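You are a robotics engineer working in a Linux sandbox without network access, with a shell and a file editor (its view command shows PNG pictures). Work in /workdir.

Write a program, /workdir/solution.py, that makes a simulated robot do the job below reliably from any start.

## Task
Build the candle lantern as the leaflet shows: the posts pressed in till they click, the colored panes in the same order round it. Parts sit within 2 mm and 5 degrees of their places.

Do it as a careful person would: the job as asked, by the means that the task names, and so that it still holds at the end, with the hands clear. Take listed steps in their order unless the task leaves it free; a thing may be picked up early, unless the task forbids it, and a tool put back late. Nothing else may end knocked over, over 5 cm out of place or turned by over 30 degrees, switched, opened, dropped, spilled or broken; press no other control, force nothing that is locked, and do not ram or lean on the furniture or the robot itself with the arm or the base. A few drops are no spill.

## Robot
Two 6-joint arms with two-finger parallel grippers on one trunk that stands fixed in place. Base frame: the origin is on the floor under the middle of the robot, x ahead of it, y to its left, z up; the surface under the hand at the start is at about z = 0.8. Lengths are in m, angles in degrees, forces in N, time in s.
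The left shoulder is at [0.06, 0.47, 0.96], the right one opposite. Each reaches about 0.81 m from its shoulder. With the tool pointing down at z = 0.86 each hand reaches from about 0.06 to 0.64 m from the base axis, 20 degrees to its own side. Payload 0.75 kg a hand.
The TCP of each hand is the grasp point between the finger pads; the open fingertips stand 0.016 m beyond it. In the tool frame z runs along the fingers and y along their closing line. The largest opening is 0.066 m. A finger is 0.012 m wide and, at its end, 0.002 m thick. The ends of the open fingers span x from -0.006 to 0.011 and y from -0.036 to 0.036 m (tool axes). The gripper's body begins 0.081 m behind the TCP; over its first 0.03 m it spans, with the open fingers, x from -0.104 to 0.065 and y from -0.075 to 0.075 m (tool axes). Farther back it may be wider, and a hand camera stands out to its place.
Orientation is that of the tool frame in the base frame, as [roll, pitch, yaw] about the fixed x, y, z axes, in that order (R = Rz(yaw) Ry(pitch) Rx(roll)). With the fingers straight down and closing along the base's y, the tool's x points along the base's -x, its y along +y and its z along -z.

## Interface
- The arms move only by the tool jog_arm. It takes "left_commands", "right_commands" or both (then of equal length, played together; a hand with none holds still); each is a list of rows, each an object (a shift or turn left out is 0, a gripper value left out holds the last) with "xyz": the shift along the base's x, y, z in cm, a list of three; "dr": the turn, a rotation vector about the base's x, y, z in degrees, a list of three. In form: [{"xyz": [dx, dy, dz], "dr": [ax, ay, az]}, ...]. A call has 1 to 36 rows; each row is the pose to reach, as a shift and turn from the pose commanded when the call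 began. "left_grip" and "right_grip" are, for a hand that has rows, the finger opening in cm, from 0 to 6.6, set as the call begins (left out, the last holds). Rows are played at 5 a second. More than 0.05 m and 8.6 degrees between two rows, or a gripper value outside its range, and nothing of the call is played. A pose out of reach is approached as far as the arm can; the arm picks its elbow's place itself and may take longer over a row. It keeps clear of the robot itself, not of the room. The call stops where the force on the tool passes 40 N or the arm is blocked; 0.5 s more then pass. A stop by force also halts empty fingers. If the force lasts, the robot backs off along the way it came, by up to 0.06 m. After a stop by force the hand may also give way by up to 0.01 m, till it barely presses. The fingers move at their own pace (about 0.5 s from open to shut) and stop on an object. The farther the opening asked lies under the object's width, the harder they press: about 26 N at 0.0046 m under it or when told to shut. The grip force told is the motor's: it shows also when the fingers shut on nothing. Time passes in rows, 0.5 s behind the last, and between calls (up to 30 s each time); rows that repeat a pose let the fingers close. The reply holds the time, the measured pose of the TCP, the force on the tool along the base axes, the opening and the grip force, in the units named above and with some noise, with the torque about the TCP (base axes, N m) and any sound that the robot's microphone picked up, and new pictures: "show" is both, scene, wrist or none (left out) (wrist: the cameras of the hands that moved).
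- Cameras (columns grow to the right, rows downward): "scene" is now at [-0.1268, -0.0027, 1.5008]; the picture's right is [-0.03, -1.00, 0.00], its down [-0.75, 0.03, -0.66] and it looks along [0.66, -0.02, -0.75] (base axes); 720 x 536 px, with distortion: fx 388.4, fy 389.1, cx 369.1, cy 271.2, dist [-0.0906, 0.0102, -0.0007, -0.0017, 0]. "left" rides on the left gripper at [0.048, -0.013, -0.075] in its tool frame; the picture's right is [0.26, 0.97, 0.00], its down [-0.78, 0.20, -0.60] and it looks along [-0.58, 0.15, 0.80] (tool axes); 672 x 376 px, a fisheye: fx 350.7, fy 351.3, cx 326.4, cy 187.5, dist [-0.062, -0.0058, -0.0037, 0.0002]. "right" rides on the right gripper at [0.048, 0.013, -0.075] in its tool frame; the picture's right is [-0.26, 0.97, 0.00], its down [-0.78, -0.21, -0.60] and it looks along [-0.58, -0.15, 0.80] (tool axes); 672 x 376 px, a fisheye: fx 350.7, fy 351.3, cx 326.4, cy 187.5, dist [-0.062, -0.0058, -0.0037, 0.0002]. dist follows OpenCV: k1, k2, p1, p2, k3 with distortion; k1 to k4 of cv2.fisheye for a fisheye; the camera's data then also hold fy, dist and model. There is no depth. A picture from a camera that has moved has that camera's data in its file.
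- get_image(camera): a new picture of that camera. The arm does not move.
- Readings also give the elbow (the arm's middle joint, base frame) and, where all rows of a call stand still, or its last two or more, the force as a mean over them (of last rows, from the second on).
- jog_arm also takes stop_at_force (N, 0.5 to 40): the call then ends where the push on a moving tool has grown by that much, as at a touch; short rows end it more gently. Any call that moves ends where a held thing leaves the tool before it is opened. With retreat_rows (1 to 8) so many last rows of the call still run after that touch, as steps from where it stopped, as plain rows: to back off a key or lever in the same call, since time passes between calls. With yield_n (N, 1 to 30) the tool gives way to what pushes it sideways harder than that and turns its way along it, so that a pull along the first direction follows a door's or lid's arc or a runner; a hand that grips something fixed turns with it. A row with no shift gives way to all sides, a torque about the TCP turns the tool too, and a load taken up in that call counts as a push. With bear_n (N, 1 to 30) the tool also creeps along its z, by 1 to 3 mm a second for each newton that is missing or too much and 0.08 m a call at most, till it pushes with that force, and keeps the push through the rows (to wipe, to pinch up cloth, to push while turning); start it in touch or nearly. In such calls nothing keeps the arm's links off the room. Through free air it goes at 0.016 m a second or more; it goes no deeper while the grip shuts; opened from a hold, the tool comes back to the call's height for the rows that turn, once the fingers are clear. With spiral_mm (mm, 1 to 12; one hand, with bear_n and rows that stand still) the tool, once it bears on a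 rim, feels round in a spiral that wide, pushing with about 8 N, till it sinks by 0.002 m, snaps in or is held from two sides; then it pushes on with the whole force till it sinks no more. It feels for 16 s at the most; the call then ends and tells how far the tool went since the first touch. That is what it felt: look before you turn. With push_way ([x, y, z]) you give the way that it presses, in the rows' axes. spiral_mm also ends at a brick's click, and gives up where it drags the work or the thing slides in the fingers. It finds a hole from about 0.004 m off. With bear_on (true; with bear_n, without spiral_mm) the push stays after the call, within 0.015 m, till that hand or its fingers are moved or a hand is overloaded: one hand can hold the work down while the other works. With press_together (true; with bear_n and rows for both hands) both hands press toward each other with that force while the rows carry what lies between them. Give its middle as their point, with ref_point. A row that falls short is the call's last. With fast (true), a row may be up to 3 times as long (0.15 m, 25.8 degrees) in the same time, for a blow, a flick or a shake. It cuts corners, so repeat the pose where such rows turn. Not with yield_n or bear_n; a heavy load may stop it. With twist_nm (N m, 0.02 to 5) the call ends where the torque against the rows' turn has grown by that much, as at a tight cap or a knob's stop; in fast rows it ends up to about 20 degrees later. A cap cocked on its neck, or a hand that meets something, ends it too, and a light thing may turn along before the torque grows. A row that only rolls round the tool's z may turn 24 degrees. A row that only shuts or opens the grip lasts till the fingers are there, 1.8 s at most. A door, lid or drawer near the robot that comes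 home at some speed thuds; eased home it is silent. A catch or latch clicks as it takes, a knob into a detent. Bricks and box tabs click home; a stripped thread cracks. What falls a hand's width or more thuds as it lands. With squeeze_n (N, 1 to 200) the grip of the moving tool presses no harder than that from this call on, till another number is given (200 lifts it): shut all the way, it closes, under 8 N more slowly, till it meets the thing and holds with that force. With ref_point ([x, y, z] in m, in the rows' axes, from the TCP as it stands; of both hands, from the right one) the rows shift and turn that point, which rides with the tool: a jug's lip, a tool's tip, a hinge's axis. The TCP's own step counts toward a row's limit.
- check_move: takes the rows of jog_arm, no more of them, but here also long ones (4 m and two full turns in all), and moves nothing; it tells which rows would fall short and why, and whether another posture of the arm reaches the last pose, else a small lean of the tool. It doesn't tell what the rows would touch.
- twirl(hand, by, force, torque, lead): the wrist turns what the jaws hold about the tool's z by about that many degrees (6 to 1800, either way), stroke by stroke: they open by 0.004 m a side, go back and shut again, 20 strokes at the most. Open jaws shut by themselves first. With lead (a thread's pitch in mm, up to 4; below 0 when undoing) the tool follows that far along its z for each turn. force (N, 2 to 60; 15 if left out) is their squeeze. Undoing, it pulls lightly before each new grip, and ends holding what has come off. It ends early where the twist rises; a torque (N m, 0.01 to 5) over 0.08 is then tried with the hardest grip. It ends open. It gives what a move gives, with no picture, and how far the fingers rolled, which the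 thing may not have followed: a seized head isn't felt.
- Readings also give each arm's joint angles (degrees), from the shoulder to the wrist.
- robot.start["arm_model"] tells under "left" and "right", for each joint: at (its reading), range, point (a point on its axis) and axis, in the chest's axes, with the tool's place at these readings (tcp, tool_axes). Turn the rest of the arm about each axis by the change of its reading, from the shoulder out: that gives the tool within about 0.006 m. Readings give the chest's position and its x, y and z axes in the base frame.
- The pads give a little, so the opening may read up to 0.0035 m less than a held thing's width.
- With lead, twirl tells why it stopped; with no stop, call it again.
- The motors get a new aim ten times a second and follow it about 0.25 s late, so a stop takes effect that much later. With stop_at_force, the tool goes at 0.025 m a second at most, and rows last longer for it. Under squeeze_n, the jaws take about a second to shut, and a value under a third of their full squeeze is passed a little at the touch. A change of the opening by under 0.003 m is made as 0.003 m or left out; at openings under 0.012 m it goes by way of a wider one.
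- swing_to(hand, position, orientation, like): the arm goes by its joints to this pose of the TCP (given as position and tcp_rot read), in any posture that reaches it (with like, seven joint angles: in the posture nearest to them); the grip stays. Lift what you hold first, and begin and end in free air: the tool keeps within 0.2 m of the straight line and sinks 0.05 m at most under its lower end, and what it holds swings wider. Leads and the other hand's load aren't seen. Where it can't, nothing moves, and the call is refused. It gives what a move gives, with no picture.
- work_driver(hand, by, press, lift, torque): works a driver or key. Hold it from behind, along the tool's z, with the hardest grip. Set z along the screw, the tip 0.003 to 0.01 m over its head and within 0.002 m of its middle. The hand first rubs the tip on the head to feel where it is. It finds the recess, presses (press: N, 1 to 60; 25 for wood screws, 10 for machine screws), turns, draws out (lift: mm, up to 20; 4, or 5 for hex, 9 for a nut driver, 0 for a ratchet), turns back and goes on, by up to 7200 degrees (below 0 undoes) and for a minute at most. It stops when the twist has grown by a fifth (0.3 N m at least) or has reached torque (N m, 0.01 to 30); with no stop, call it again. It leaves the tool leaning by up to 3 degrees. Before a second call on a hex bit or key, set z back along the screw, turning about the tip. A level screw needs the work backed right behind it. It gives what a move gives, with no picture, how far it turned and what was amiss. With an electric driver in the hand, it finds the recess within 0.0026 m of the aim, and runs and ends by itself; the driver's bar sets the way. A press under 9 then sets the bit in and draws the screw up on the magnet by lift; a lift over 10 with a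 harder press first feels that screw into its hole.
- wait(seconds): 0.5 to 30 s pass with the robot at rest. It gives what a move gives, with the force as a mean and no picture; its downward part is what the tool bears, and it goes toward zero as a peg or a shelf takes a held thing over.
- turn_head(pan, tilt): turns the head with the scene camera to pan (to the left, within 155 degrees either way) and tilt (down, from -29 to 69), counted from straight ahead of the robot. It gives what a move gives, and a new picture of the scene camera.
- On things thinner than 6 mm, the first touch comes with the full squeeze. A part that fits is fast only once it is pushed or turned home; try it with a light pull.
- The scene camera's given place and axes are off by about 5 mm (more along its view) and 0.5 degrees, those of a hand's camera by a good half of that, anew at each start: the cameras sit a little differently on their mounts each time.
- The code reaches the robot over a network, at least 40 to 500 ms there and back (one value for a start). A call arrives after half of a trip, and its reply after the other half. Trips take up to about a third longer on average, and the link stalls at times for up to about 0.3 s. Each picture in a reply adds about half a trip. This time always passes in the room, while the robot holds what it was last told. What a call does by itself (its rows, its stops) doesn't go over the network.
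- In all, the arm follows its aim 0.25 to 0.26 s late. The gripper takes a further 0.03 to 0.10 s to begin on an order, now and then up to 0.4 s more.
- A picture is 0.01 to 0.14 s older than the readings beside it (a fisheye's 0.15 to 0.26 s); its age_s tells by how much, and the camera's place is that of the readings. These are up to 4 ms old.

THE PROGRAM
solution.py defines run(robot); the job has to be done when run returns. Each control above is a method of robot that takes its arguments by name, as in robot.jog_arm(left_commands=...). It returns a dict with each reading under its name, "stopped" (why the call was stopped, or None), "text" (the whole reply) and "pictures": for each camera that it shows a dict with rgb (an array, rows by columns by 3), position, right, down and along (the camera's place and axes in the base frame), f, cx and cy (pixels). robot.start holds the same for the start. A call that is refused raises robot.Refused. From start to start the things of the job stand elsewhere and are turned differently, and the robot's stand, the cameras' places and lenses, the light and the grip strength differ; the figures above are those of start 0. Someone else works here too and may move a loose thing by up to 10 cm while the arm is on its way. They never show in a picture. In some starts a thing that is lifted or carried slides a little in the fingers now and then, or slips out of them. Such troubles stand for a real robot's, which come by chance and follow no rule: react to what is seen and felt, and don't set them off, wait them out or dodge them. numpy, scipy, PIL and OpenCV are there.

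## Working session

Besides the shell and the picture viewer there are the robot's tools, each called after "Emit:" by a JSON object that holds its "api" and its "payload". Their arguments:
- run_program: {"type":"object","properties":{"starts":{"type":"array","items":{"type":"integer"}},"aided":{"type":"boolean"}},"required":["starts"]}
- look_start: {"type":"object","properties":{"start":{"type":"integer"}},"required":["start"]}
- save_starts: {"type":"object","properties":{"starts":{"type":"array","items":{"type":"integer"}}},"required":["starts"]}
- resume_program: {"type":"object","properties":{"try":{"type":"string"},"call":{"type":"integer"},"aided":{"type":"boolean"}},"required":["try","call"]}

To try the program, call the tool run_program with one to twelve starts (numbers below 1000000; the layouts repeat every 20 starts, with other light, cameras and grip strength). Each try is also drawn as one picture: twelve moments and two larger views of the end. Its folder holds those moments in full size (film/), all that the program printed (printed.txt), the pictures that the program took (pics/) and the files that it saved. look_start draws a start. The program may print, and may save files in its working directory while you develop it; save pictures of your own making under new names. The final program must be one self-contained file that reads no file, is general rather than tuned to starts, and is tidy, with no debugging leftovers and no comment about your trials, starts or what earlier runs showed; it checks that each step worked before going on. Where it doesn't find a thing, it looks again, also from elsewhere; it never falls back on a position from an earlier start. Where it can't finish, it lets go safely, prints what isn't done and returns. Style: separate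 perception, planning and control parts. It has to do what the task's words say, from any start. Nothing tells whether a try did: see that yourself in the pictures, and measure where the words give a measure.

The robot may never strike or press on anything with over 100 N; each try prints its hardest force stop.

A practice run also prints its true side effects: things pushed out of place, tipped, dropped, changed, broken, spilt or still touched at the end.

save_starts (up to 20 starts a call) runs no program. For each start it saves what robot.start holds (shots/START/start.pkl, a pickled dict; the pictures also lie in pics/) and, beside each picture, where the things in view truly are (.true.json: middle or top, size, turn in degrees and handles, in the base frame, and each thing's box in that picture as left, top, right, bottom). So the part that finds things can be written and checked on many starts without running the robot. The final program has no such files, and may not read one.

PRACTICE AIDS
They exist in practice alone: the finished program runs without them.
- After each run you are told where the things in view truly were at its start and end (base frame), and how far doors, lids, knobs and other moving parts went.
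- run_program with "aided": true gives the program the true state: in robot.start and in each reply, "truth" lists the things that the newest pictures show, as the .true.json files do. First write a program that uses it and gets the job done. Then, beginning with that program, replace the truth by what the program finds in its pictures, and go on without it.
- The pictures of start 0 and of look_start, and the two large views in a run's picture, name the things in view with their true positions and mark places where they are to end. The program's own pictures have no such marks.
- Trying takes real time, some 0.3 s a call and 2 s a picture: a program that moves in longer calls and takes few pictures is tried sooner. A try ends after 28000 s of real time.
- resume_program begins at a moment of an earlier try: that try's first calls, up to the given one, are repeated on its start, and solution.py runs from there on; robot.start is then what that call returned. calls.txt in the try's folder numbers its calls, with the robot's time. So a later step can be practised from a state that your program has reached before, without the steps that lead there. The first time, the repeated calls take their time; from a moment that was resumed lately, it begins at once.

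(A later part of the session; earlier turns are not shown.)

View /workdir/tmp/m.png

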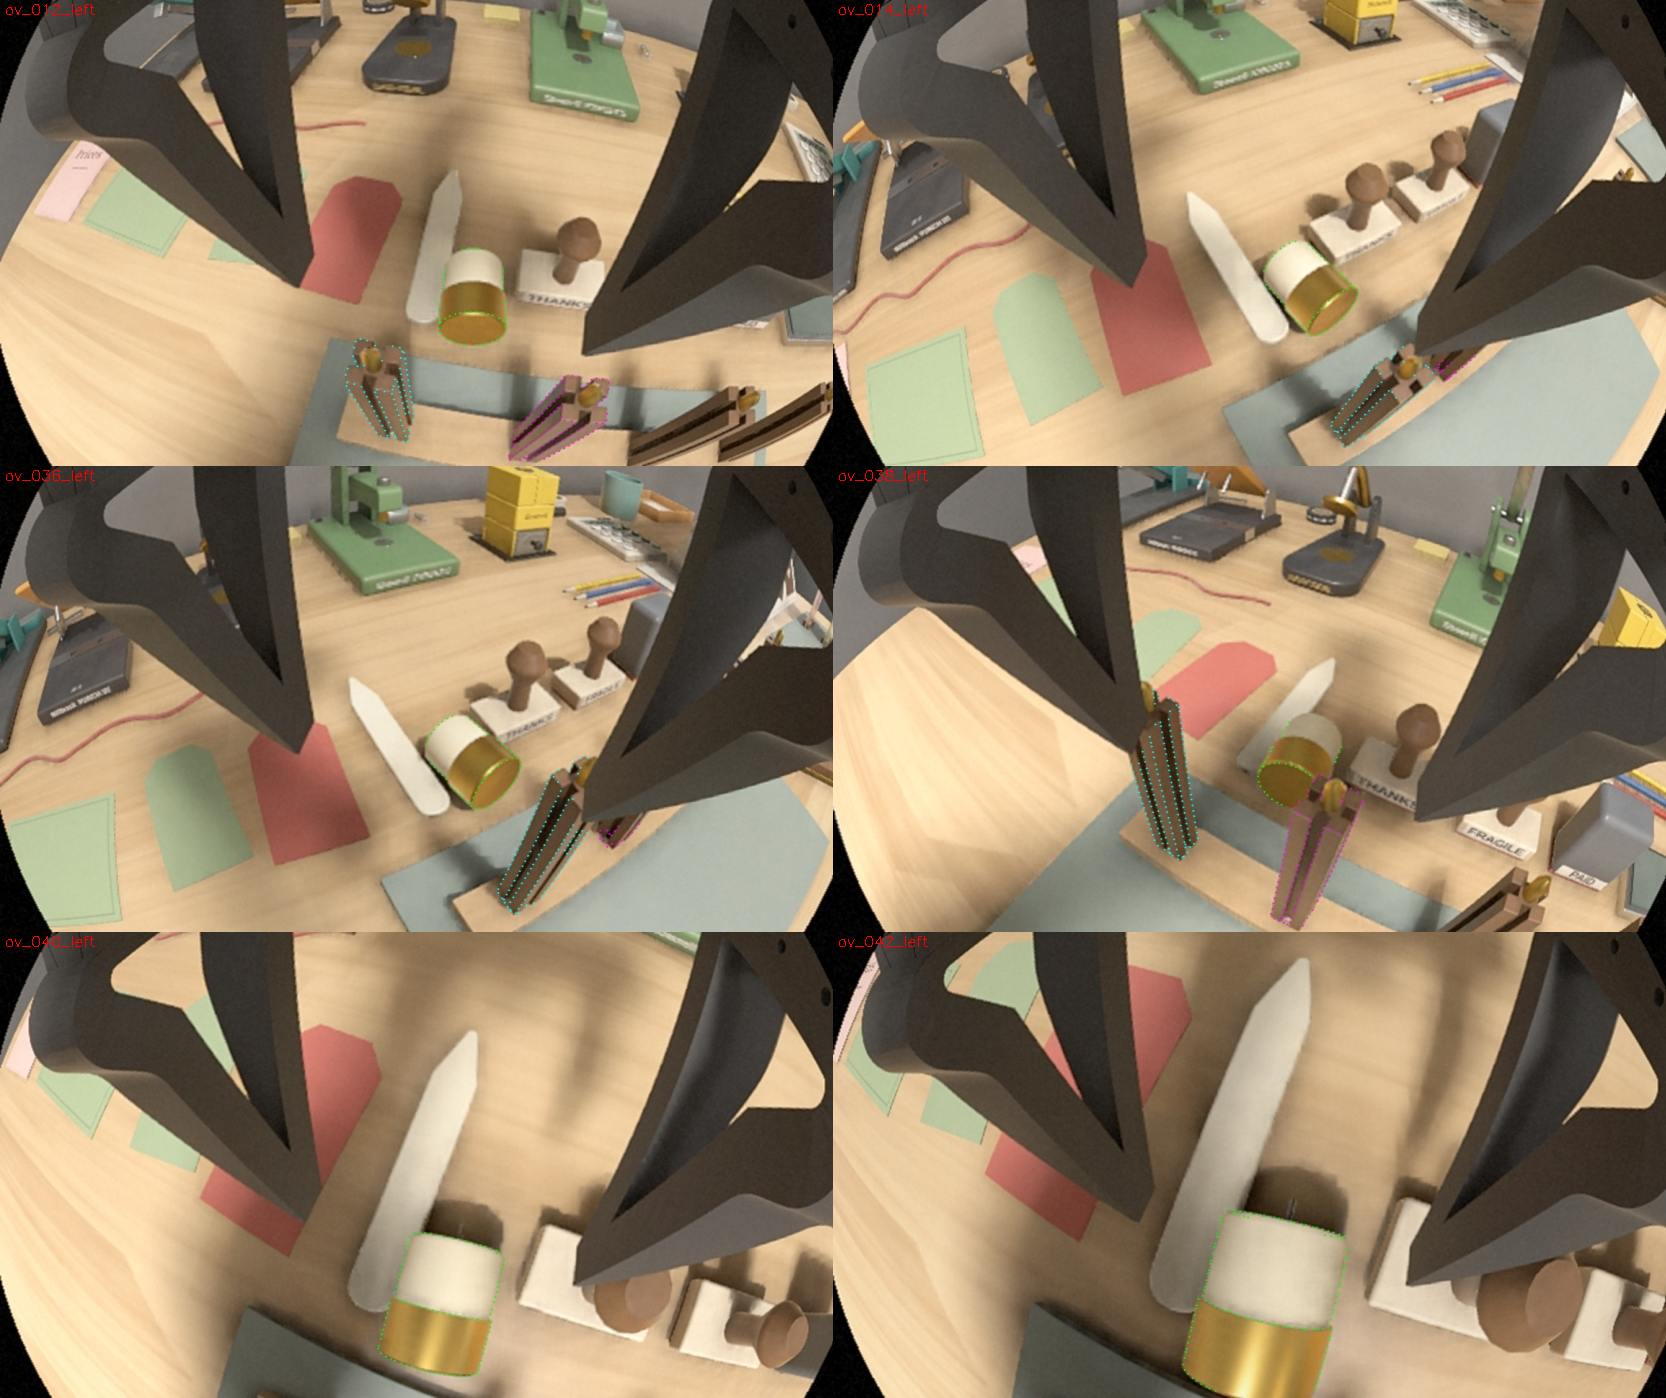

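```bash
cd /workdir && wc -l src/*.py dev/*.py && cat src/p_job.py
```

```text
   356 src/a_geometry.py
    80 src/b_picture.py
   318 src/c_belief.py
   145 src/d_survey.py
   420 src/g_plan.py
   230 src/m_arm.py
   423 src/p_job.py
    16 dev/an2.py
     9 dev/an3.py
     6 dev/an4.py
    13 dev/an5.py
     9 dev/an6.py
    16 dev/an7.py
    23 dev/an8.py
     9 dev/an9.py
     6 dev/c1.py
    23 dev/c2.py
    12 dev/crop.py
    57 dev/dbg.py
    23 dev/e1.py
    19 dev/e2.py
    24 dev/e3.py
    32 dev/e4.py
    15 dev/e5.py
    34 dev/e6.py
     6 dev/ed.py
    32 dev/explib.py
    19 dev/f1.py
    14 dev/f2.py
    35 dev/f3.py
    12 dev/grid.py
    13 dev/ja.py
    43 dev/k1.py
    23 dev/k2.py
    17 dev/k3.py
     8 dev/k4.py
    26 dev/kin0.py
    14 dev/kin1.py
    46 dev/lib.py
    21 dev/m1.py
    29 dev/m2.py
    27 dev/m3.py
    24 dev/m4.py
    34 dev/mock.py
    16 dev/mont.py
     9 dev/p1.py
    11 dev/p2.py
    28 dev/p3.py
    24 dev/plot.py
    11 dev/s1.py
    43 dev/s2.py
    13 dev/s3.py
     9 dev/s4.py
    13 dev/s5.py
    16 dev/sm.py
    19 dev/truth.py
    88 dev/v0.py
    34 dev/x1.py
    11 dev/x2.py
    51 dev/x3.py
    14 dev/x4.py
    30 dev/x5.py
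    18 dev/x6.py
     9 dev/y1.py
     6 dev/y2.py
  3234 total


# ======================================================================================
# The job: each step is done, checked, and tried again where it went wrong
# ======================================================================================

class Builder:
    PARKS = {"left": posed(DOWN, (0.3, 0.6, 1.08)), "right": posed(DOWN, (0.3, -0.6, 1.08))}
    GAZES = ((0, 50), (14, 42), (-14, 58))
    SURVEYED = {"mat": spread(3, 0.5, 0.2, 1), "plinth": spread(3, 0.5, 0.2, 2), "top": spread(3, 3, 3, 2),
                "pane": spread(4, 1, 1.5, 1.5), "post": spread(6, 1, 1.5, 3), "candle": spread(5, 4, 10, 0.1)}
    FALLEN, HEAD_ERROR = spread(8, 3, 5, 8), spread(9, 0, 0, 0)
    IN_HAND = np.array([1 * MM, 0.5 * MM, 1 * MM, 1.5 * DEG, 2 * DEG, 1.5 * DEG])
    DIPS = np.array([(0, 0), (0, 0), (-1, 0), (0, 0), (0, 1), (0, -1), (1, 0), (-1, 1), (-1, -1),
                     (-2, 0), (-2, 2), (-2, -2), (-3, 0), (0, 2), (0, -2), (2, 0)])
    TRIES = 5

    def __init__(self, robot):
        self.rig = Rig(robot)
        self.belief, self.arms = self.rig.belief, self.rig.arms
        self.planner = Planner(self.belief)
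        self.steps, self.first_survey, self.oriented, self.origins = list(STEPS), None, set(), {}

    # Getting about

    def make_room(self, hand):
        """Parks the other hand, unless that is at work."""
        if not self.belief.children(OTHER[hand]):
            self.park(OTHER[hand])

    def travel(self, hand, goal, opening=None):
        """Goes to a tool pose over whatever is in the way."""
        self.make_room(hand)
        arm = self.arms[hand]
        opening = None if self.belief.children(hand) else opening
        arm.move(*self.planner.route(hand, goal, max(arm.opening, opening or 0))[0], grip=opening)

    def park(self, hand):
        arm = self.arms[hand]
        if gap_between(arm.tool, self.PARKS[hand])[0] > 0.06:
            arm.move(*self.planner.route(hand, self.PARKS[hand], arm.opening)[0])

    def let_go(self, hand, kind):
        """Opens the fingers and draws them back along their length."""
        arm = self.arms[hand]
        arm.grip(kind.loose)
        for back, opening in ((35 * MM, None), (40 * MM, 60 * MM)):
            arm.move(self.planner.within_reach(hand, arm.tool @ shift(z=-back), arm.tool[:3, 3]), stride=14 * MM, grip=opening)

    # Finding things

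    def locate(self, survey):
        """The poses, by name, of what a survey finds of the mats, the lantern and the loose parts."""
        if not survey.mats:
            return {}
        fixed = [(name, self.belief.bodies[name].shape, self.belief.bodies[name].pose) for name in self.planner.seated()]
        found = {**dict(zip(MATS, survey.mats)), "plinth": survey.find("plinth", PLINTH, fixed)}
        loose = [step.name for step in self.steps if not self.holds(step)]
        for name in reversed(loose):
            found[name] = survey.find(name, kind_of(name).shape)
        posts = [name for name in loose if name.endswith("post") and found[name] is not None]
        found.update(zip(posts, sorted((found[name] for name in posts), key=lambda pose: (lean_of(pose) < 1, pose[1, 3]))))
        return {name: pose for name, pose in found.items() if pose is not None}

    def found_at(self, name, pose):
        deviations = self.SURVEYED[name.split()[-1]] if lean_of(pose) < 1 else self.FALLEN
        self.belief.place(name, MAT if name in MATS else kind_of(name).shape, pose, deviations)

    def survey(self):
        """Starts afresh with all that stands on the table, as the head's camera sees it."""
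        step, sights = self.steps[0], []
        for pan, tilt in self.GAZES:
            survey = Survey(self.rig.head_picture(pan, tilt), self.first_survey)
            found = self.locate(survey)
            note('survey', {name: fmt(pose) for name, pose in found.items()})
            if "plinth" in found:
                sights.append((step.name in found, survey, found))
                if step.name in found or self.holds(step):
                    break
        if not sights:
            raise Mishap("the plinth cannot be found")
        _, survey, found = max(sights, key=lambda sight: sight[0])
        self.first_survey = self.first_survey or survey
        if "plinth" in self.belief.bodies:
            before = yaw_of(self.belief.pose("plinth"))
            found["plinth"] = level(*found["plinth"][:3, 3], before + wrap(yaw_of(found["plinth"]) - before, 90 * DEG))
        for name in self.belief.children(None):
            del self.belief.bodies[name]
        for name, pose in found.items():
            self.found_at(name, pose)
        self.belief.doubt_together(found, self.HEAD_ERROR)
        self.oriented.clear()

    def glances(self, hand, target, *names):
        """Sightings of the named parts by a free hand's camera, from one side after another."""
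        self.make_room(hand)
        tried = []
        for tool in self.planner.viewpoints(hand, target):
            if (len(tried) < 4 and all(gap_between(tool, other)[1] > 35 * DEG for other in tried)
                    and self.planner.route(hand, tool, 66 * MM)[1] > 10 * MM):
                tried.append(tool)
                self.travel(hand, tool, 66 * MM)
                note('view', hand, 'cam', (self.belief.pose((hand, 'mount'))[:3, 3] - target).round(3), 'tilt %.0f' % (lean_of(tool @ DOWN) / DEG))
                yield self.arms[hand].look(*names)

    def inspect(self, hand, name, views=1, company=(), target=None):
        """Looks at a part till it has been seen so many times."""
        for seen in self.glances(hand, self.belief.middle(name) if target is None else target, name, *company):
            views -= bool(seen[name])
            if views == 0:
                return
        raise Mishap(f"the {name} is not where it was")

    def orient(self, hand):
        """Ties a hand's sense of place to the lantern and the mats."""
        if hand not in self.oriented:
            self.inspect(hand, "plinth", 2, MATS)
            self.oriented.add(hand)

    # Taking hold

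    def reach_for(self, hand, name, hold, company, opening):
        """Puts the open fingers round a part, guided by the hand's camera, which follows the first of the company."""
        arm = self.arms[hand]

        def tool(back, aside=0.0):
            pose = self.belief.pose(name) @ hold
            return self.planner.within_reach(hand, pose @ shift(aside, 0, -back), pose[:3, 3])

        self.travel(hand, tool(85 * MM, 15 * MM), max(opening, 50 * MM))
        if not arm.look(*company)[company[0]]:
            raise Mishap(f"the {name} is not where it was")
        arm.move(tool(45 * MM), grip=opening)
        if arm.look(*company)[company[0]].missing:
            raise Mishap(f"the {name} has been moved")
        arm.move(tool(0), stride=12 * MM)
        note('reach', name, fmt(inverse(hold) @ self.belief.relative(hand, name)))

    def take(self, step):
        arm, kind, name = self.arms[step.hand], step.kind, step.name
        hold = self.planner.choose_hold(step)
        if hold is None:
            raise Mishap(f"the {name} is out of reach")
        note('hold', name, fmt(hold @ DOWN), 'tilt %.0f' % (lean_of(hold @ DOWN) / DEG))
        self.reach_for(step.hand, name, hold, [name] + self.planner.neighbours(name), kind.opening)
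        arm.grip(0)
        status(arm, 'gripped')
        self.origins[name] = self.belief.pose(name)
        self.rig.sounds.clear()
        self.belief.place(name, kind.shape, arm.tool @ self.planner.as_gripped(step.hand, name, hold), self.IN_HAND, step.hand)
        arm.move(raised(arm.tool, kind.lift), stride=6 * MM)
        self.check_held(step)
        note('held', fmt(hold @ self.belief.relative(name, step.hand)))

    def holds(self, step):
        return step.name in self.belief.children(step.hand)

    def feels_held(self, step):
        return step.kind.width / 3 < self.arms[step.hand].opening < step.kind.width + 6 * MM

    def check_held(self, step, *others, seen_already=False):
        """Makes sure that the part is between the fingers, and finds how it sits there."""
        arm, name = self.arms[step.hand], step.name
        if not self.feels_held(step):
            raise Mishap(f"the {name} is not in the hand")
        if not arm.look(name, *others)[name] and not seen_already:
            self.belief.doubt(name, 2.5 * Belief.GRIP_SLACK)
            if not arm.look(name, *others)[name]:
                raise Mishap(f"the {name} is not seen in the hand")

    # Fitting

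    def tool_for(self, step, seat, height, offset=(0, 0)):
        """The tool's pose with the held part this far over its seat."""
        return self.belief.pose("plinth") @ seat @ shift(*offset, height) @ self.belief.relative(step.hand, step.name)

    def foot(self, step):
        return apply(self.belief.pose(step.name), Z * step.kind.foot)

    def foot_ends(self, step, seat):
        """Where the ends of the part's foot are, from their places on the rim."""
        ends = np.array([(-step.kind.half, 0, step.kind.foot), (step.kind.half, 0, step.kind.foot)])
        return apply(inverse(seat) @ self.belief.relative(step.name, "plinth"), ends) - ends - Z * step.kind.depth

    def check_both(self, step):
        """Looks at the lantern and the held part, from the side and from the hand that holds it."""
        side = self.arms[OTHER[step.hand]].look("plinth", step.name)
        if side["plinth"].missing:
            raise Mishap("the lantern has been moved")
        self.check_held(step, *["plinth"] * (not step.kind.covers), seen_already=bool(side[step.name]))

    def carry(self, step, seat):
        """Brings the held part to just over its seat, and the other hand's camera to where it sees both."""
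        kind, hand = step.kind, step.hand
        rim = apply(self.belief.pose("plinth") @ seat, Z * (kind.foot + kind.depth))

        def over(height):
            return self.planner.within_reach(hand, self.tool_for(step, seat, kind.depth + height), rim + Z * height)

        self.travel(hand, over(max(22 * MM, Planner.SAFE_HEIGHT - rim[2])))
        self.inspect(OTHER[hand], "plinth", company=[step.name], target=np.r_[rim[:2], PLINTH_TOP + 60 * MM])
        self.arms[hand].move(over(18 * MM))
        self.check_both(step)

    def line_up(self, step, seat, descent, offset):
        """Hovers over the rim till the joints that stick are right. Returns the height, or None if they are not."""
        kind = step.kind
        for _ in range(6):
            height = (9 * MM, 4 * MM, 3 * MM)[min(descent.landings, 2)]
            descent.aim(self.tool_for(step, seat, kind.depth, offset), self.foot(step))
            descent.hover(height)
            self.check_both(step)
            descent.learn(height)
            descent.aim(self.tool_for(step, seat, kind.depth, offset), self.foot(step))
            miss = descent.stuck_miss(self.foot(step), kind.half)
            note('  hover', (self.foot_ends(step, seat) / MM).round(2).tolist(), 'side %.2f' % (miss / MM), 'dq', ((descent.goal - height * descent.way - descent.arm.joints) / DEG).round(2))
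            if descent.landings > 1 and miss < 0.7 * kind.play:
                break
        return height if miss < 2 * kind.play else None

    def enter(self, step, seat):
        """Dips the part on its place, and round about it, till it goes in."""
        arm, kind, descent = self.arms[step.hand], step.kind, Descent(self.arms[step.hand])
        offsets = self.planner.dip_offsets(step, seat, self.DIPS)
        for offset in offsets:
            height = self.line_up(step, seat, descent, offset)
            if height is None:
                continue
            free = arm.force[2]
            descent.sink(height, 7 * MM)
            note('  SINK', offset / MM, (self.foot_ends(step, seat) / MM).round(2).tolist(), 'F', arm.force, 'free', free, 'q', arm.joints / DEG)
            if arm.force[2] - free < 6 and self.foot_ends(step, seat)[:, 2].max() < -3.5 * MM:
                self.check_both(step)
                note('  seen', (self.foot_ends(step, seat) / MM).round(2).tolist())
                ends = self.foot_ends(step, seat)
                if ends[:, 2].max() < -3 * MM and np.abs(ends[:, :2]).max() < kind.play + 1.5 * MM:
                    return
            self.belief.doubt("plinth", spread(0.7, 0, 0, 0.5))
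        raise Mishap(f"the {step.name} does not go in")

    def lower(self, step, seat):
        """Takes the part down as far as the fingers can follow."""
        arm, kind = self.arms[step.hand], step.kind
        height = self.planner.release_height(kind, self.tool_for(step, seat, 0))
        for _ in range(3):
            arm.move(self.tool_for(step, seat, height), stride=max(2 * MM, kind.depth / 12))
            self.check_both(step)
            ends = self.foot_ends(step, seat)
            status(arm, 'lowered'); note((ends / MM).round(2).tolist(), 'release', height)
            if ends[:, 2].mean() + kind.depth - height < 3.5 * MM + kind.glide / 4 and np.abs(ends[:, 1]).max() < 3 * MM:
                return
        raise Mishap(f"the {step.name} sticks on its way down")

    def click(self, arm, point):
        """Presses ever harder at a point till there is a click, or till the fingers slide."""
        start = arm.tool[2, 3]
        for force in range(8, 37, 4):
            if self.rig.heard("snap") or start - arm.tool[2, 3] > 9 * MM:
                break
            arm.press(point, force)
            status(arm, '  press %d z %.1f' % (force, (arm.tool[2, 3] - start) / MM))
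        arm.relax()

    def push_home(self, step):
        """Presses a post that stands in its socket down with the fingertips."""
        arm, pin, hold = self.arms[step.hand], KINDS["pin"], self.planner.choose_push(step)
        if hold is None:
            raise Mishap(f"the {step.name} cannot be pressed home")
        self.reach_for(step.hand, step.name, hold, ["plinth", step.name], pin.opening)
        arm.grip(pin.width + 2 * MM)
        self.click(arm, apply(self.belief.pose(step.name), Z * 100 * MM))
        self.let_go(step.hand, pin)

    def suppose_seated(self, step, seat):
        self.belief.place(step.name, step.kind.shape, self.belief.pose("plinth") @ seat, spread(1, 1.5, 1, 1), "plinth")

    def confirm(self, step, seat, *sightings):
        """Tells whether the part, supposed to be seated, is truly seen there; from then on it rides with the lantern."""
        def sits(sighting):
            miss = step_of(inverse(seat) @ self.belief.relative(step.name, "plinth"))
            note('RESULT', step.name, sighting, fmt(nudge(miss)), true_offset(self, step.name, seat))
            return sighting and sighting.match > 0.65 and np.all(np.abs(miss) < spread(2, 2.5, 3, 5))

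        glances = self.glances(step.hand, self.belief.middle(step.name), "plinth", step.name)
        if not any(sits(seen[step.name]) for seen in itertools.chain(sightings, glances)):
            del self.belief.bodies[step.name]
            return False
        if step.kind.clicks and not self.rig.heard("snap"):
            note('NO CLICK')
            self.push_home(step)
        doubt = spread(0, 0, 0, 0) if step.kind.clicks else spread(0.3, 0.1, 0.1, 0.3)
        self.belief.place(step.name, step.kind.shape, self.belief.pose("plinth") @ seat, doubt, "plinth")
        return True

    def fit(self, step):
        seat = self.planner.choose_seat(step)
        if seat is None:
            raise Mishap(f"the {step.name}'s place is out of reach")
        self.carry(step, seat)
        self.enter(step, seat)
        self.lower(step, seat)
        if step.kind.clicks:
            self.click(self.arms[step.hand], self.foot(step))
        self.suppose_seated(step, seat)
        self.belief.doubt("plinth", spread(1.5, 0, 0, 1))
        self.let_go(step.hand, step.kind)
        if not self.confirm(step, seat, self.arms[OTHER[step.hand]].look("plinth", step.name)):
            raise Mishap(f"the {step.name} is not in its place")

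    # Sliding the lantern

    def stroke(self, hand, name, hold, stands):
        """Takes the lantern by one of its parts and slides it through the stands."""
        arm = self.arms[hand]
        note('stroke', hand, name, fmt(hold @ DOWN), fmt(stands[0]), fmt(stands[-1]))
        self.orient(hand)
        self.reach_for(hand, name, hold, ["plinth"] + [name] * (name not in self.belief.pieces("plinth")), kind_of(name).opening)
        arm.grip(0)
        status(arm, 'gripped')
        held = inverse(self.planner.lantern) @ arm.tool

        def stand():
            pose = arm.tool @ inverse(held)
            return level(*pose[:2, 3], stands[-1][2, 3], yaw_of(pose))

        arm.move(*(stands[1:] @ held))
        status(arm, 'slid'); note(fmt(stand()))
        arm.move(stands[-1] @ inverse(stand()) @ stands[-1] @ held)
        arm.relax()
        status(arm, 'slid more'); note(fmt(stand()))
        self.belief.place("plinth", PLINTH, stand() @ inverse(self.planner.quarter), spread(4, 0.5, 0.2, 4))
        self.let_go(hand, kind_of(name))
        self.inspect(hand, "plinth", 1, MATS)
        note('slid to', fmt(self.planner.lantern), 'goal', fmt(stands[-1]))

    def slide(self, goal, favourite):
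        for _ in range(4):
            distance, angle = gap_between(self.planner.lantern, goal)
            stroke = self.planner.choose_stroke(goal, favourite) if distance > 12 * MM or angle > 7 * DEG else None
            if stroke is None:
                return
            self.stroke(*stroke)

    # The whole

    def fell_into_place(self, step):
        """Looks whether a part that has left the hand sits in its seat."""
        seat, loose = self.planner.quarter @ step.seat, self.belief.bodies.get(step.name)
        self.suppose_seated(step, seat)
        if self.confirm(step, seat):
            return True
        if loose:
            self.found_at(step.name, loose.pose)
        return False

    def do(self, step):
        self.orient(step.hand)
        if step.name in self.origins and not self.holds(step) and self.fell_into_place(step):
            return
        if step.name not in self.belief.bodies:
            raise Mishap(f"the {step.name} cannot be found")
        if not self.holds(step) and (step.name == "candle" or lean_of(self.belief.pose(step.name)) > 1):
            self.inspect(step.hand, step.name, 2, self.planner.neighbours(step.name))
            note('inspected', fmt(self.belief.pose(step.name)))
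        for _ in range(3):
            goal = self.planner.better_stand([later for later in self.steps if later.hand == step.hand])
            if goal is None:
                break
            self.slide(goal, step.hand)
        if not self.holds(step):
            self.take(step)
        self.fit(step)

    def start_afresh(self, step):
        """Frees the hands from whatever they touch, keeps a part that is still held, and looks round."""
        if step.name in self.planner.seated() or self.holds(step) and not self.feels_held(step):
            del self.belief.bodies[step.name]
        for hand, arm in self.arms.items():
            if not self.belief.children(hand) and arm.opening < 54 * MM:
                arm.grip(arm.opening + 12 * MM, may_stop=True)
        for hand in (OTHER[step.hand], step.hand):
            self.park(hand)
            self.arms[hand].anchor()
        self.survey()

    def put_back(self, step):
        """Sets a part that could not be fitted down where it came from."""
        arm = self.arms[step.hand]
        tool = self.origins[step.name] @ self.belief.relative(step.hand, step.name)
        self.travel(step.hand, raised(tool, step.kind.lift))
        arm.move(tool, stride=3 * MM, may_stop=True, stop_at_force=15)
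        del self.belief.bodies[step.name]
        self.let_go(step.hand, step.kind)

    def build(self):
        """Does the steps in their order, and leaves the hands empty and clear."""
        failures = 0
        while self.steps and failures < self.TRIES:
            step = self.steps[0]
            note('=====', step.name)
            self.planner.blur = failures
            try:
                if failures or step.name not in self.belief.bodies:
                    self.start_afresh(step)
                self.do(step)
                self.steps.pop(0)
                failures = 0
            except Mishap as mishap:
                print(f"While fitting the {step.name}: {mishap}.")
                failures += 1
        chores = [lambda: self.put_back(step)] * (self.holds(step) and self.feels_held(step))
        for chore in chores + [lambda hand=hand: self.park(hand) for hand in (OTHER[step.hand], step.hand)]:
            try:
                chore()
            except Mishap as mishap:
                print(f"While clearing up: {mishap}.")


def run(robot):
    builder = Builder(robot)
    builder.build()
    left = [step.name for step in builder.steps]
    print(f"Not done: {', '.join(left)}." if left else "The lantern is built.")
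```

```bash
cd /workdir && cat src/m_arm.py && cat dev/dbg.py && cat dev/mk.sh dev/y2.py dev/ed.py
```

```text
# ======================================================================================
# Control: soft, sticky joints are brought to the poses that the belief asks for
# ======================================================================================

def read_pose(reply, hand):
    rotation = Rotation.from_euler("xyz", reply[f"{hand}_tcp_rot"], degrees=True).as_matrix()
    return posed(rotation, reply[f"{hand}_position"])


class Mishap(Exception):
    """Something went wrong that another try may put right."""


class Rig:
    """The link to the robot: every reply updates the readings that the belief builds on."""

    def __init__(self, robot):
        self.robot, self.reply, self.sounds = robot, robot.start, []
        self.belief = Belief({hand: inverse(read_pose(robot.start, hand)) @ Picture(robot.start["pictures"][hand]).pose
                              for hand in HANDS})
        self.take(robot.start)
        self.arms = {hand: Arm(self, hand) for hand in HANDS}

    def take(self, reply):
        if reply.get("heard"):
            self.sounds.append(str(reply["heard"]))
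        for hand in HANDS:
            if f"{hand}_position" in reply:
                self.reply, self.belief.newly_read = reply, True
                self.belief.joints[hand] = self.belief.linkages[hand].solve(read_pose(reply, hand))
                self.belief.openings[hand] = reply[f"{hand}_width"]
        return reply

    def call(self, control, **arguments):
        try:
            return self.take(getattr(self.robot, control)(**arguments))
        except self.robot.Refused as refusal:
            raise Mishap(f"the robot refused a call ({refusal})") from None

    def picture(self, camera):
        return Picture(self.call("get_image", camera=camera)["pictures"][camera])

    def head_picture(self, pan, tilt):
        return Picture(self.call("turn_head", pan=pan, tilt=tilt)["pictures"]["scene"])

    def heard(self, sound):
        return any(sound in text for text in self.sounds)


class Arm:
    """One arm. A joint stops short of its command by its friction band and sags under gravity."""

    BAND = np.array([0.24, 0.70, 0.47, 0.18, 0.15, 0.35]) * DEG
    SAG = np.array([0.11, 0.11, 0.11, 0.9, 0.7, 0.9]) * DEG
    GIVE = np.array([0.22, 0.22, 0.26, 1.2, 1.0, 1.2]) * DEG
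    MASSES = ((1.3, 1, (0.03, 0, 0.15)), (1.0, 2, (0, 0, 0.17)), (1.1, 5, (0, 0, 0.09)))
    ROW_SHIFT, ROW_TURN, ROWS = 0.036, 7 * DEG, 36

    def __init__(self, rig, hand):
        self.rig, self.hand, self.belief = rig, hand, rig.belief
        self.linkage = rig.belief.linkages[hand]
        self.aim = read_pose(rig.reply, hand)

    @property
    def joints(self):
        return self.belief.joints[self.hand]

    @property
    def command(self):
        return self.linkage.solve(self.aim)

    @property
    def tool(self):
        return self.belief.pose(self.hand)

    @property
    def opening(self):
        return self.belief.openings[self.hand]

    @property
    def force(self):
        return np.array(self.rig.reply[f"{self.hand}_contact_force"])

    def joints_for(self, pose):
        """The readings at which the tool is truly at this pose."""
        play = nudge(self.belief.mean[self.belief.blocks[self.hand, "play"]])
        return self.linkage.solve(pose @ inverse(play)) - self.belief.offsets(self.hand)

    def resting(self, joints):
        """The command that holds these joint angles in the middle of the friction bands."""
        frames, torque = self.linkage.frames(joints), np.zeros(6)
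        for mass, link, centre in self.MASSES:
            torque[:link + 1] -= 9.8 * mass * self.linkage.jacobian(joints, apply(frames[link], centre))[2, :link + 1]
        return joints - self.SAG * torque

    def play(self, commands, grip=None, may_stop=False, **options):
        """Plays joint commands as rows and keeps track of the commanded pose."""
        poses = []
        for command in commands:
            pose, last = self.linkage.tool(command), poses[-1] if poses else self.aim
            distance, angle = gap_between(last, pose)
            count = int(max(distance / 0.048, angle / (8.3 * DEG))) + 1
            poses += [between(last, pose, (k + 1) / count) for k in range(count)]
        if grip is not None:
            options[f"{self.hand}_grip"] = float(np.clip(grip * 100, 0, 6.6))
        for first in range(0, len(poses), self.ROWS):
            part = poses[first:first + self.ROWS]
            rows = [{"xyz": (100 * (pose - self.aim)[:3, 3]).tolist(),
                     "dr": (step_of(pose @ inverse(self.aim))[3:] / DEG).tolist()} for pose in part]
            reply = self.rig.call("jog_arm", **{f"{self.hand}_commands": rows}, **options)
            self.aim = part[-1]
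            trouble = reply["stopped"] or next((key for key in reply if "out of reach" in key), None)
            if trouble:
                self.aim = read_pose(reply, self.hand)
                note('STOPPED', reply["text"])
                if may_stop:
                    break
                raise Mishap(f"the {self.hand} arm was stopped: {trouble}")
        return reply

    def follow(self, route, dwell=2, **options):
        """Leads the joints along a route of readings, each command ahead by the friction band."""
        route = np.array([self.joints, *route])
        lead, commands = np.zeros(6), []
        for before, joints in zip(route, route[1:]):
            lead = np.clip(lead + 8 * (joints - before), -self.BAND, self.BAND)
            commands.append(self.resting(joints) + lead)
        return self.play(commands + commands[-1:] * dwell + [self.resting(route[-1])], **options)

    def move(self, *poses, stride=ROW_SHIFT, **options):
        """Moves the tool along straight lines through the poses."""
        stops, route = [self.tool, *poses], []
        for start, end in zip(stops, poses):
            distance, angle = gap_between(start, end)
            count = int(max(distance / stride, angle / self.ROW_TURN)) + 1
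            route += [self.joints_for(between(start, end, (k + 1) / count)) for k in range(count)]
        return self.follow(route, **options)

    def relax(self):
        return self.follow([self.joints], dwell=0)

    def press(self, point, force):
        """Commands a straight downward push at a point on the tool."""
        torque = -force * self.linkage.jacobian(self.joints, point)[2]
        end = self.resting(self.joints) + self.GIVE * torque + self.BAND * np.tanh(torque)
        return self.play([*np.linspace(self.command, end, 5)[1:], end, end], may_stop=True)

    def grip(self, opening, **options):
        return self.play([self.command] * 4, grip=opening, **options)

    def anchor(self):
        """Gives the arm a command that is known exactly, by way of a swing to where it stands."""
        pose = self.linkage.tool(self.resting(self.joints))
        self.rig.call("swing_to", hand=self.hand, position=pose[:3, 3].tolist(),
                      orientation=Rotation.from_matrix(pose[:3, :3]).as_euler("xyz", degrees=True).tolist())
        self.aim = pose

    def look(self, *names):
        return self.belief.observe(self.hand, self.rig.picture(self.hand), names)


class Descent:
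    """Brings a point on the tool down on a spot to within a fraction of a millimetre.

    Shoulder, elbow and wrist pitch always arrive sliding the same way, so their lag repeats and is learnt.
    The other joints stick while those move; they are stepped, or for the pan crept, till they are right.
    """

    LIFTING = np.array([0, 1, 1, 0, 1, 0], bool)
    RUN_UP = np.array([0, 0.6, 1, 0, 1, 0]) * DEG
    LEAST_STEP = {3: 0.7 * DEG, 5: 0.25 * DEG}
    BREAKAWAY, PAN_LAG, PAN_GAIN = 0.48 * DEG, 0.25 * DEG, 7
    WEIGHTS = np.array([1, 1, 1, 0.05, 0.05, 0.05])

    def __init__(self, arm):
        self.arm, self.trim, self.landings = arm, np.zeros(6), 0
        self.goal = self.way = self.senses = None

    def rates(self, point, twist, free):
        """Changes of the free joints that best give a shift of the point and a turn."""
        rates = np.zeros(6)
        slopes = self.arm.linkage.jacobian(self.arm.joints, point)[:, free]
        rates[free] = np.linalg.lstsq(slopes * self.WEIGHTS[:, None], twist * self.WEIGHTS, rcond=None)[0]
        return rates

    def aim(self, tool, point):
        """Finds the readings that put the point where this tool pose has it; joints nearly right stay."""
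        joints = self.arm.joints
        self.way = self.rates(point, -np.eye(6)[2], self.LIFTING)
        if self.senses is None:
            self.senses = self.LIFTING * np.where(self.way * 10 * MM < -0.15 * DEG, -1, 1)
        miss = self.arm.joints_for(tool) - joints
        twist = self.arm.linkage.jacobian(joints, point) @ miss
        free = np.ones(6, bool)
        for joint, least in self.LEAST_STEP.items():
            free[joint] = abs(miss[joint]) > least
            miss = self.rates(point, twist, free)
        self.goal = joints + miss

    def stuck_miss(self, point, half):
        """How far the joints that stick keep the point, and the ends of an edge through it, from the goal."""
        twist = self.arm.linkage.jacobian(self.arm.joints, point) @ (~self.LIFTING * (self.goal - self.arm.joints))
        return np.linalg.norm(twist[:2]) + half * abs(twist[5])

    def commands(self, heights, sense=1, run_up=0.0, steady=False):
        """Commands for these heights over the spot, on the way down (sense 1) or up (sense -1)."""
        pan, roll = (self.goal - self.arm.joints)[[0, 5]]
        lead = sense * self.senses * self.arm.BAND
        lead[0] = np.clip((self.PAN_GAIN - 1) * pan, -self.PAN_LAG, self.PAN_LAG)
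        lead[5] = np.sign(roll) * max(0, self.BREAKAWAY - abs(roll))
        if steady:
            lead[0] = np.clip(lead[0] + pan, -self.PAN_LAG, self.PAN_LAG) - pan
        extra = self.senses * np.maximum(0, self.RUN_UP - self.senses * self.way * 10 * MM)
        return [self.arm.resting(self.goal - height * self.way - share * extra) + lead + self.trim
                for height, share in zip(heights, np.broadcast_to(run_up, len(heights)))]

    def hover(self, height):
        """Backs off and comes down to this height over the spot."""
        shares = np.array([2 / 3, 1 / 3, 0, 0])
        self.arm.play(self.commands([height + 10 * MM] * 2, -1, 1.0) + self.commands(height + 10 * MM * shares, 1, shares))

    def learn(self, height):
        """Takes the lag of the lifting joints from a hover at this height."""
        self.landings += 1
        self.trim += self.LIFTING * (self.goal - height * self.way - self.arm.joints) / (self.landings + 0.4)

    def sink(self, height, depth):
        return self.arm.play(self.commands([*np.linspace(height, -depth, 6)[1:], -depth], steady=True))


# ---- development helpers
import pickle, time
np.set_printoptions(linewidth=200, suppress=True, precision=2)
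class Logged:
    def __init__(s, robot):
        s.r, s.start, s.Refused, s.log = robot, robot.start, robot.Refused, [('start', {}, robot.start)]
    def __getattr__(s, name):
        def f(**kw):
            out = getattr(s.r, name)(**kw)
            s.log.append((name, kw, out))
            return out
        return f
    def save(s):
        slim = [(n, k, {a: b for a, b in r.items() if a != 'pictures'}) for n, k, r in s.log]
        pickle.dump(slim, open('log.pkl', 'wb'))
def truth_of(reply, name, near=None):
    ts = [t for t in reply.get('truth', []) if name in t['name']]
    if near is not None: ts.sort(key=lambda t: np.linalg.norm(np.array(t['centre'][:2]) - near[:2]))
    return [(t['centre'], t['yaw'], t['tilt']) for t in ts[:1]]
def fmt(T):
    s = step_of(T); return '%s mm %s deg' % ((s[:3] / MM).round(2), (s[3:] / DEG).round(1))
def overlay(belief, hand, picture, names, tag):
    im = cv2.resize((255 * (picture.rgb[:, :, ::-1] / 255.) ** .7).astype(np.uint8), None, fx=2, fy=2, interpolation=cv2.INTER_CUBIC)
    for k, n in enumerate(names):
        T = belief.relative(n, (hand, 'mount')); P, D = belief.visible_edges(picture, (hand, 'mount'), n, belief.compound(n), T)
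        for u in picture.project(apply(T, P)):
            cv2.circle(im, tuple(np.round(((u + .5) * 2 - .5) * 16).astype(int).tolist()), 14, [(0, 255, 0), (255, 255, 0), (255, 0, 255), (0, 255, 255)][k % 4], -1, cv2.LINE_AA, 4)
    cv2.imwrite('ov_%s.jpg' % tag, im[::-1, ::-1])
def dbg_look(self, *names):
    pic = self.rig.picture(self.hand); n = len(self.rig.robot.log) - 1
    before = pickle.dumps((self.belief.mean, self.belief.covariance, self.belief.blocks, {k: (b.pose, b.parent, b.slack, b.fast) for k, b in self.belief.bodies.items()}, self.belief.joints, self.belief.openings, self.belief.mounts))
    open('bel_%03d.pkl' % n, 'wb').write(pickle.dumps((self.hand, names, before)))
    seen = self.belief.observe(self.hand, pic, names)
    overlay(self.belief, self.hand, pic, names, '%03d_%s' % (n, self.hand))
    note('  look', n, self.hand, ' '.join('%s:%d/%.2f' % (k, v.points, v.match) for k, v in seen.items()))
    return seen
Arm.look = dbg_look
def status(arm, tag=''):
    r = arm.rig.reply; h = arm.hand
    note(tag, '#%d t%.0f' % (len(arm.rig.robot.log) - 1, r['time_s']), 'F', r[h + '_contact_force'], 'w', r[h + '_width'], r['stopped'] or '', *[(k, r[k]) for k in r if not k.startswith(('left_', 'right_', 'chest', 'head', 'time', 'text', 'truth', 'pict', 'stopp')) and 'allow' not in k])
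def run(robot):
    robot = Logged(robot)
    try: experiment(robot)
    finally: robot.save()
import builtins
def note(*a): open('out.txt', 'a').write(' '.join(map(str, a)) + '\n')
def print(*a): note('PRINT', *a); builtins.print(*a)
def true_offset(builder, name, seat):
    r = builder.rig.robot.log[-1][2]; tr = r.get('truth') or []
    pl = [true_pose(t)[1] for t in tr if t['name'] == 'lantern plinth']
    P = builder.belief.pose('plinth') @ seat
    ts = [t for t in tr if t['name'] in TRUE_KINDS and name.endswith(true_pose(t)[0])]
    if not ts: return 'no truth'
    t = min(ts, key=lambda t: np.linalg.norm(true_pose(t)[1][:3, 3] - P[:3, 3]))
    return 'true', t['centre'], t['yaw'], t['tilt'], ('rel', (apply(inverse(pl[0]), true_pose(t)[1][:3, 3]) / MM).round(1).tolist()) if pl else ''
#!/bin/bash
cd /workdir; cat src/[a-y]_*.py dev/truth.py dev/dbg.py "$@" > solution.py; python3 -m py_compile solution.py && echo built
def experiment(robot):
    b = Builder(robot)
    try: b.build()
    except Exception:
        import traceback; print(traceback.format_exc())
    print('END', b.rig.reply['time_s'], 'left', [s.name for s in b.steps])
def sub(path, old, new, count=1):
    path='/workdir/src/'+{'a':'a_geometry','b':'b_picture','c':'c_belief','d':'d_survey','g':'g_plan','m':'m_arm','p':'p_job'}[path]+'.py'
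    s=open(path).read(); assert s.count(old)>=1,(path,old); open(path,'w').write(s.replace(old,new,count))
def cut(path, start, end, new):
    path='/workdir/src/'+{'a':'a_geometry','b':'b_picture','c':'c_belief','d':'d_survey','g':'g_plan','m':'m_arm','p':'p_job'}[path]+'.py'
    s=open(path).read(); a=s.index(start); b=s.index(end,a) if end else len(s); open(path,'w').write(s[:a]+new+s[b:])
```

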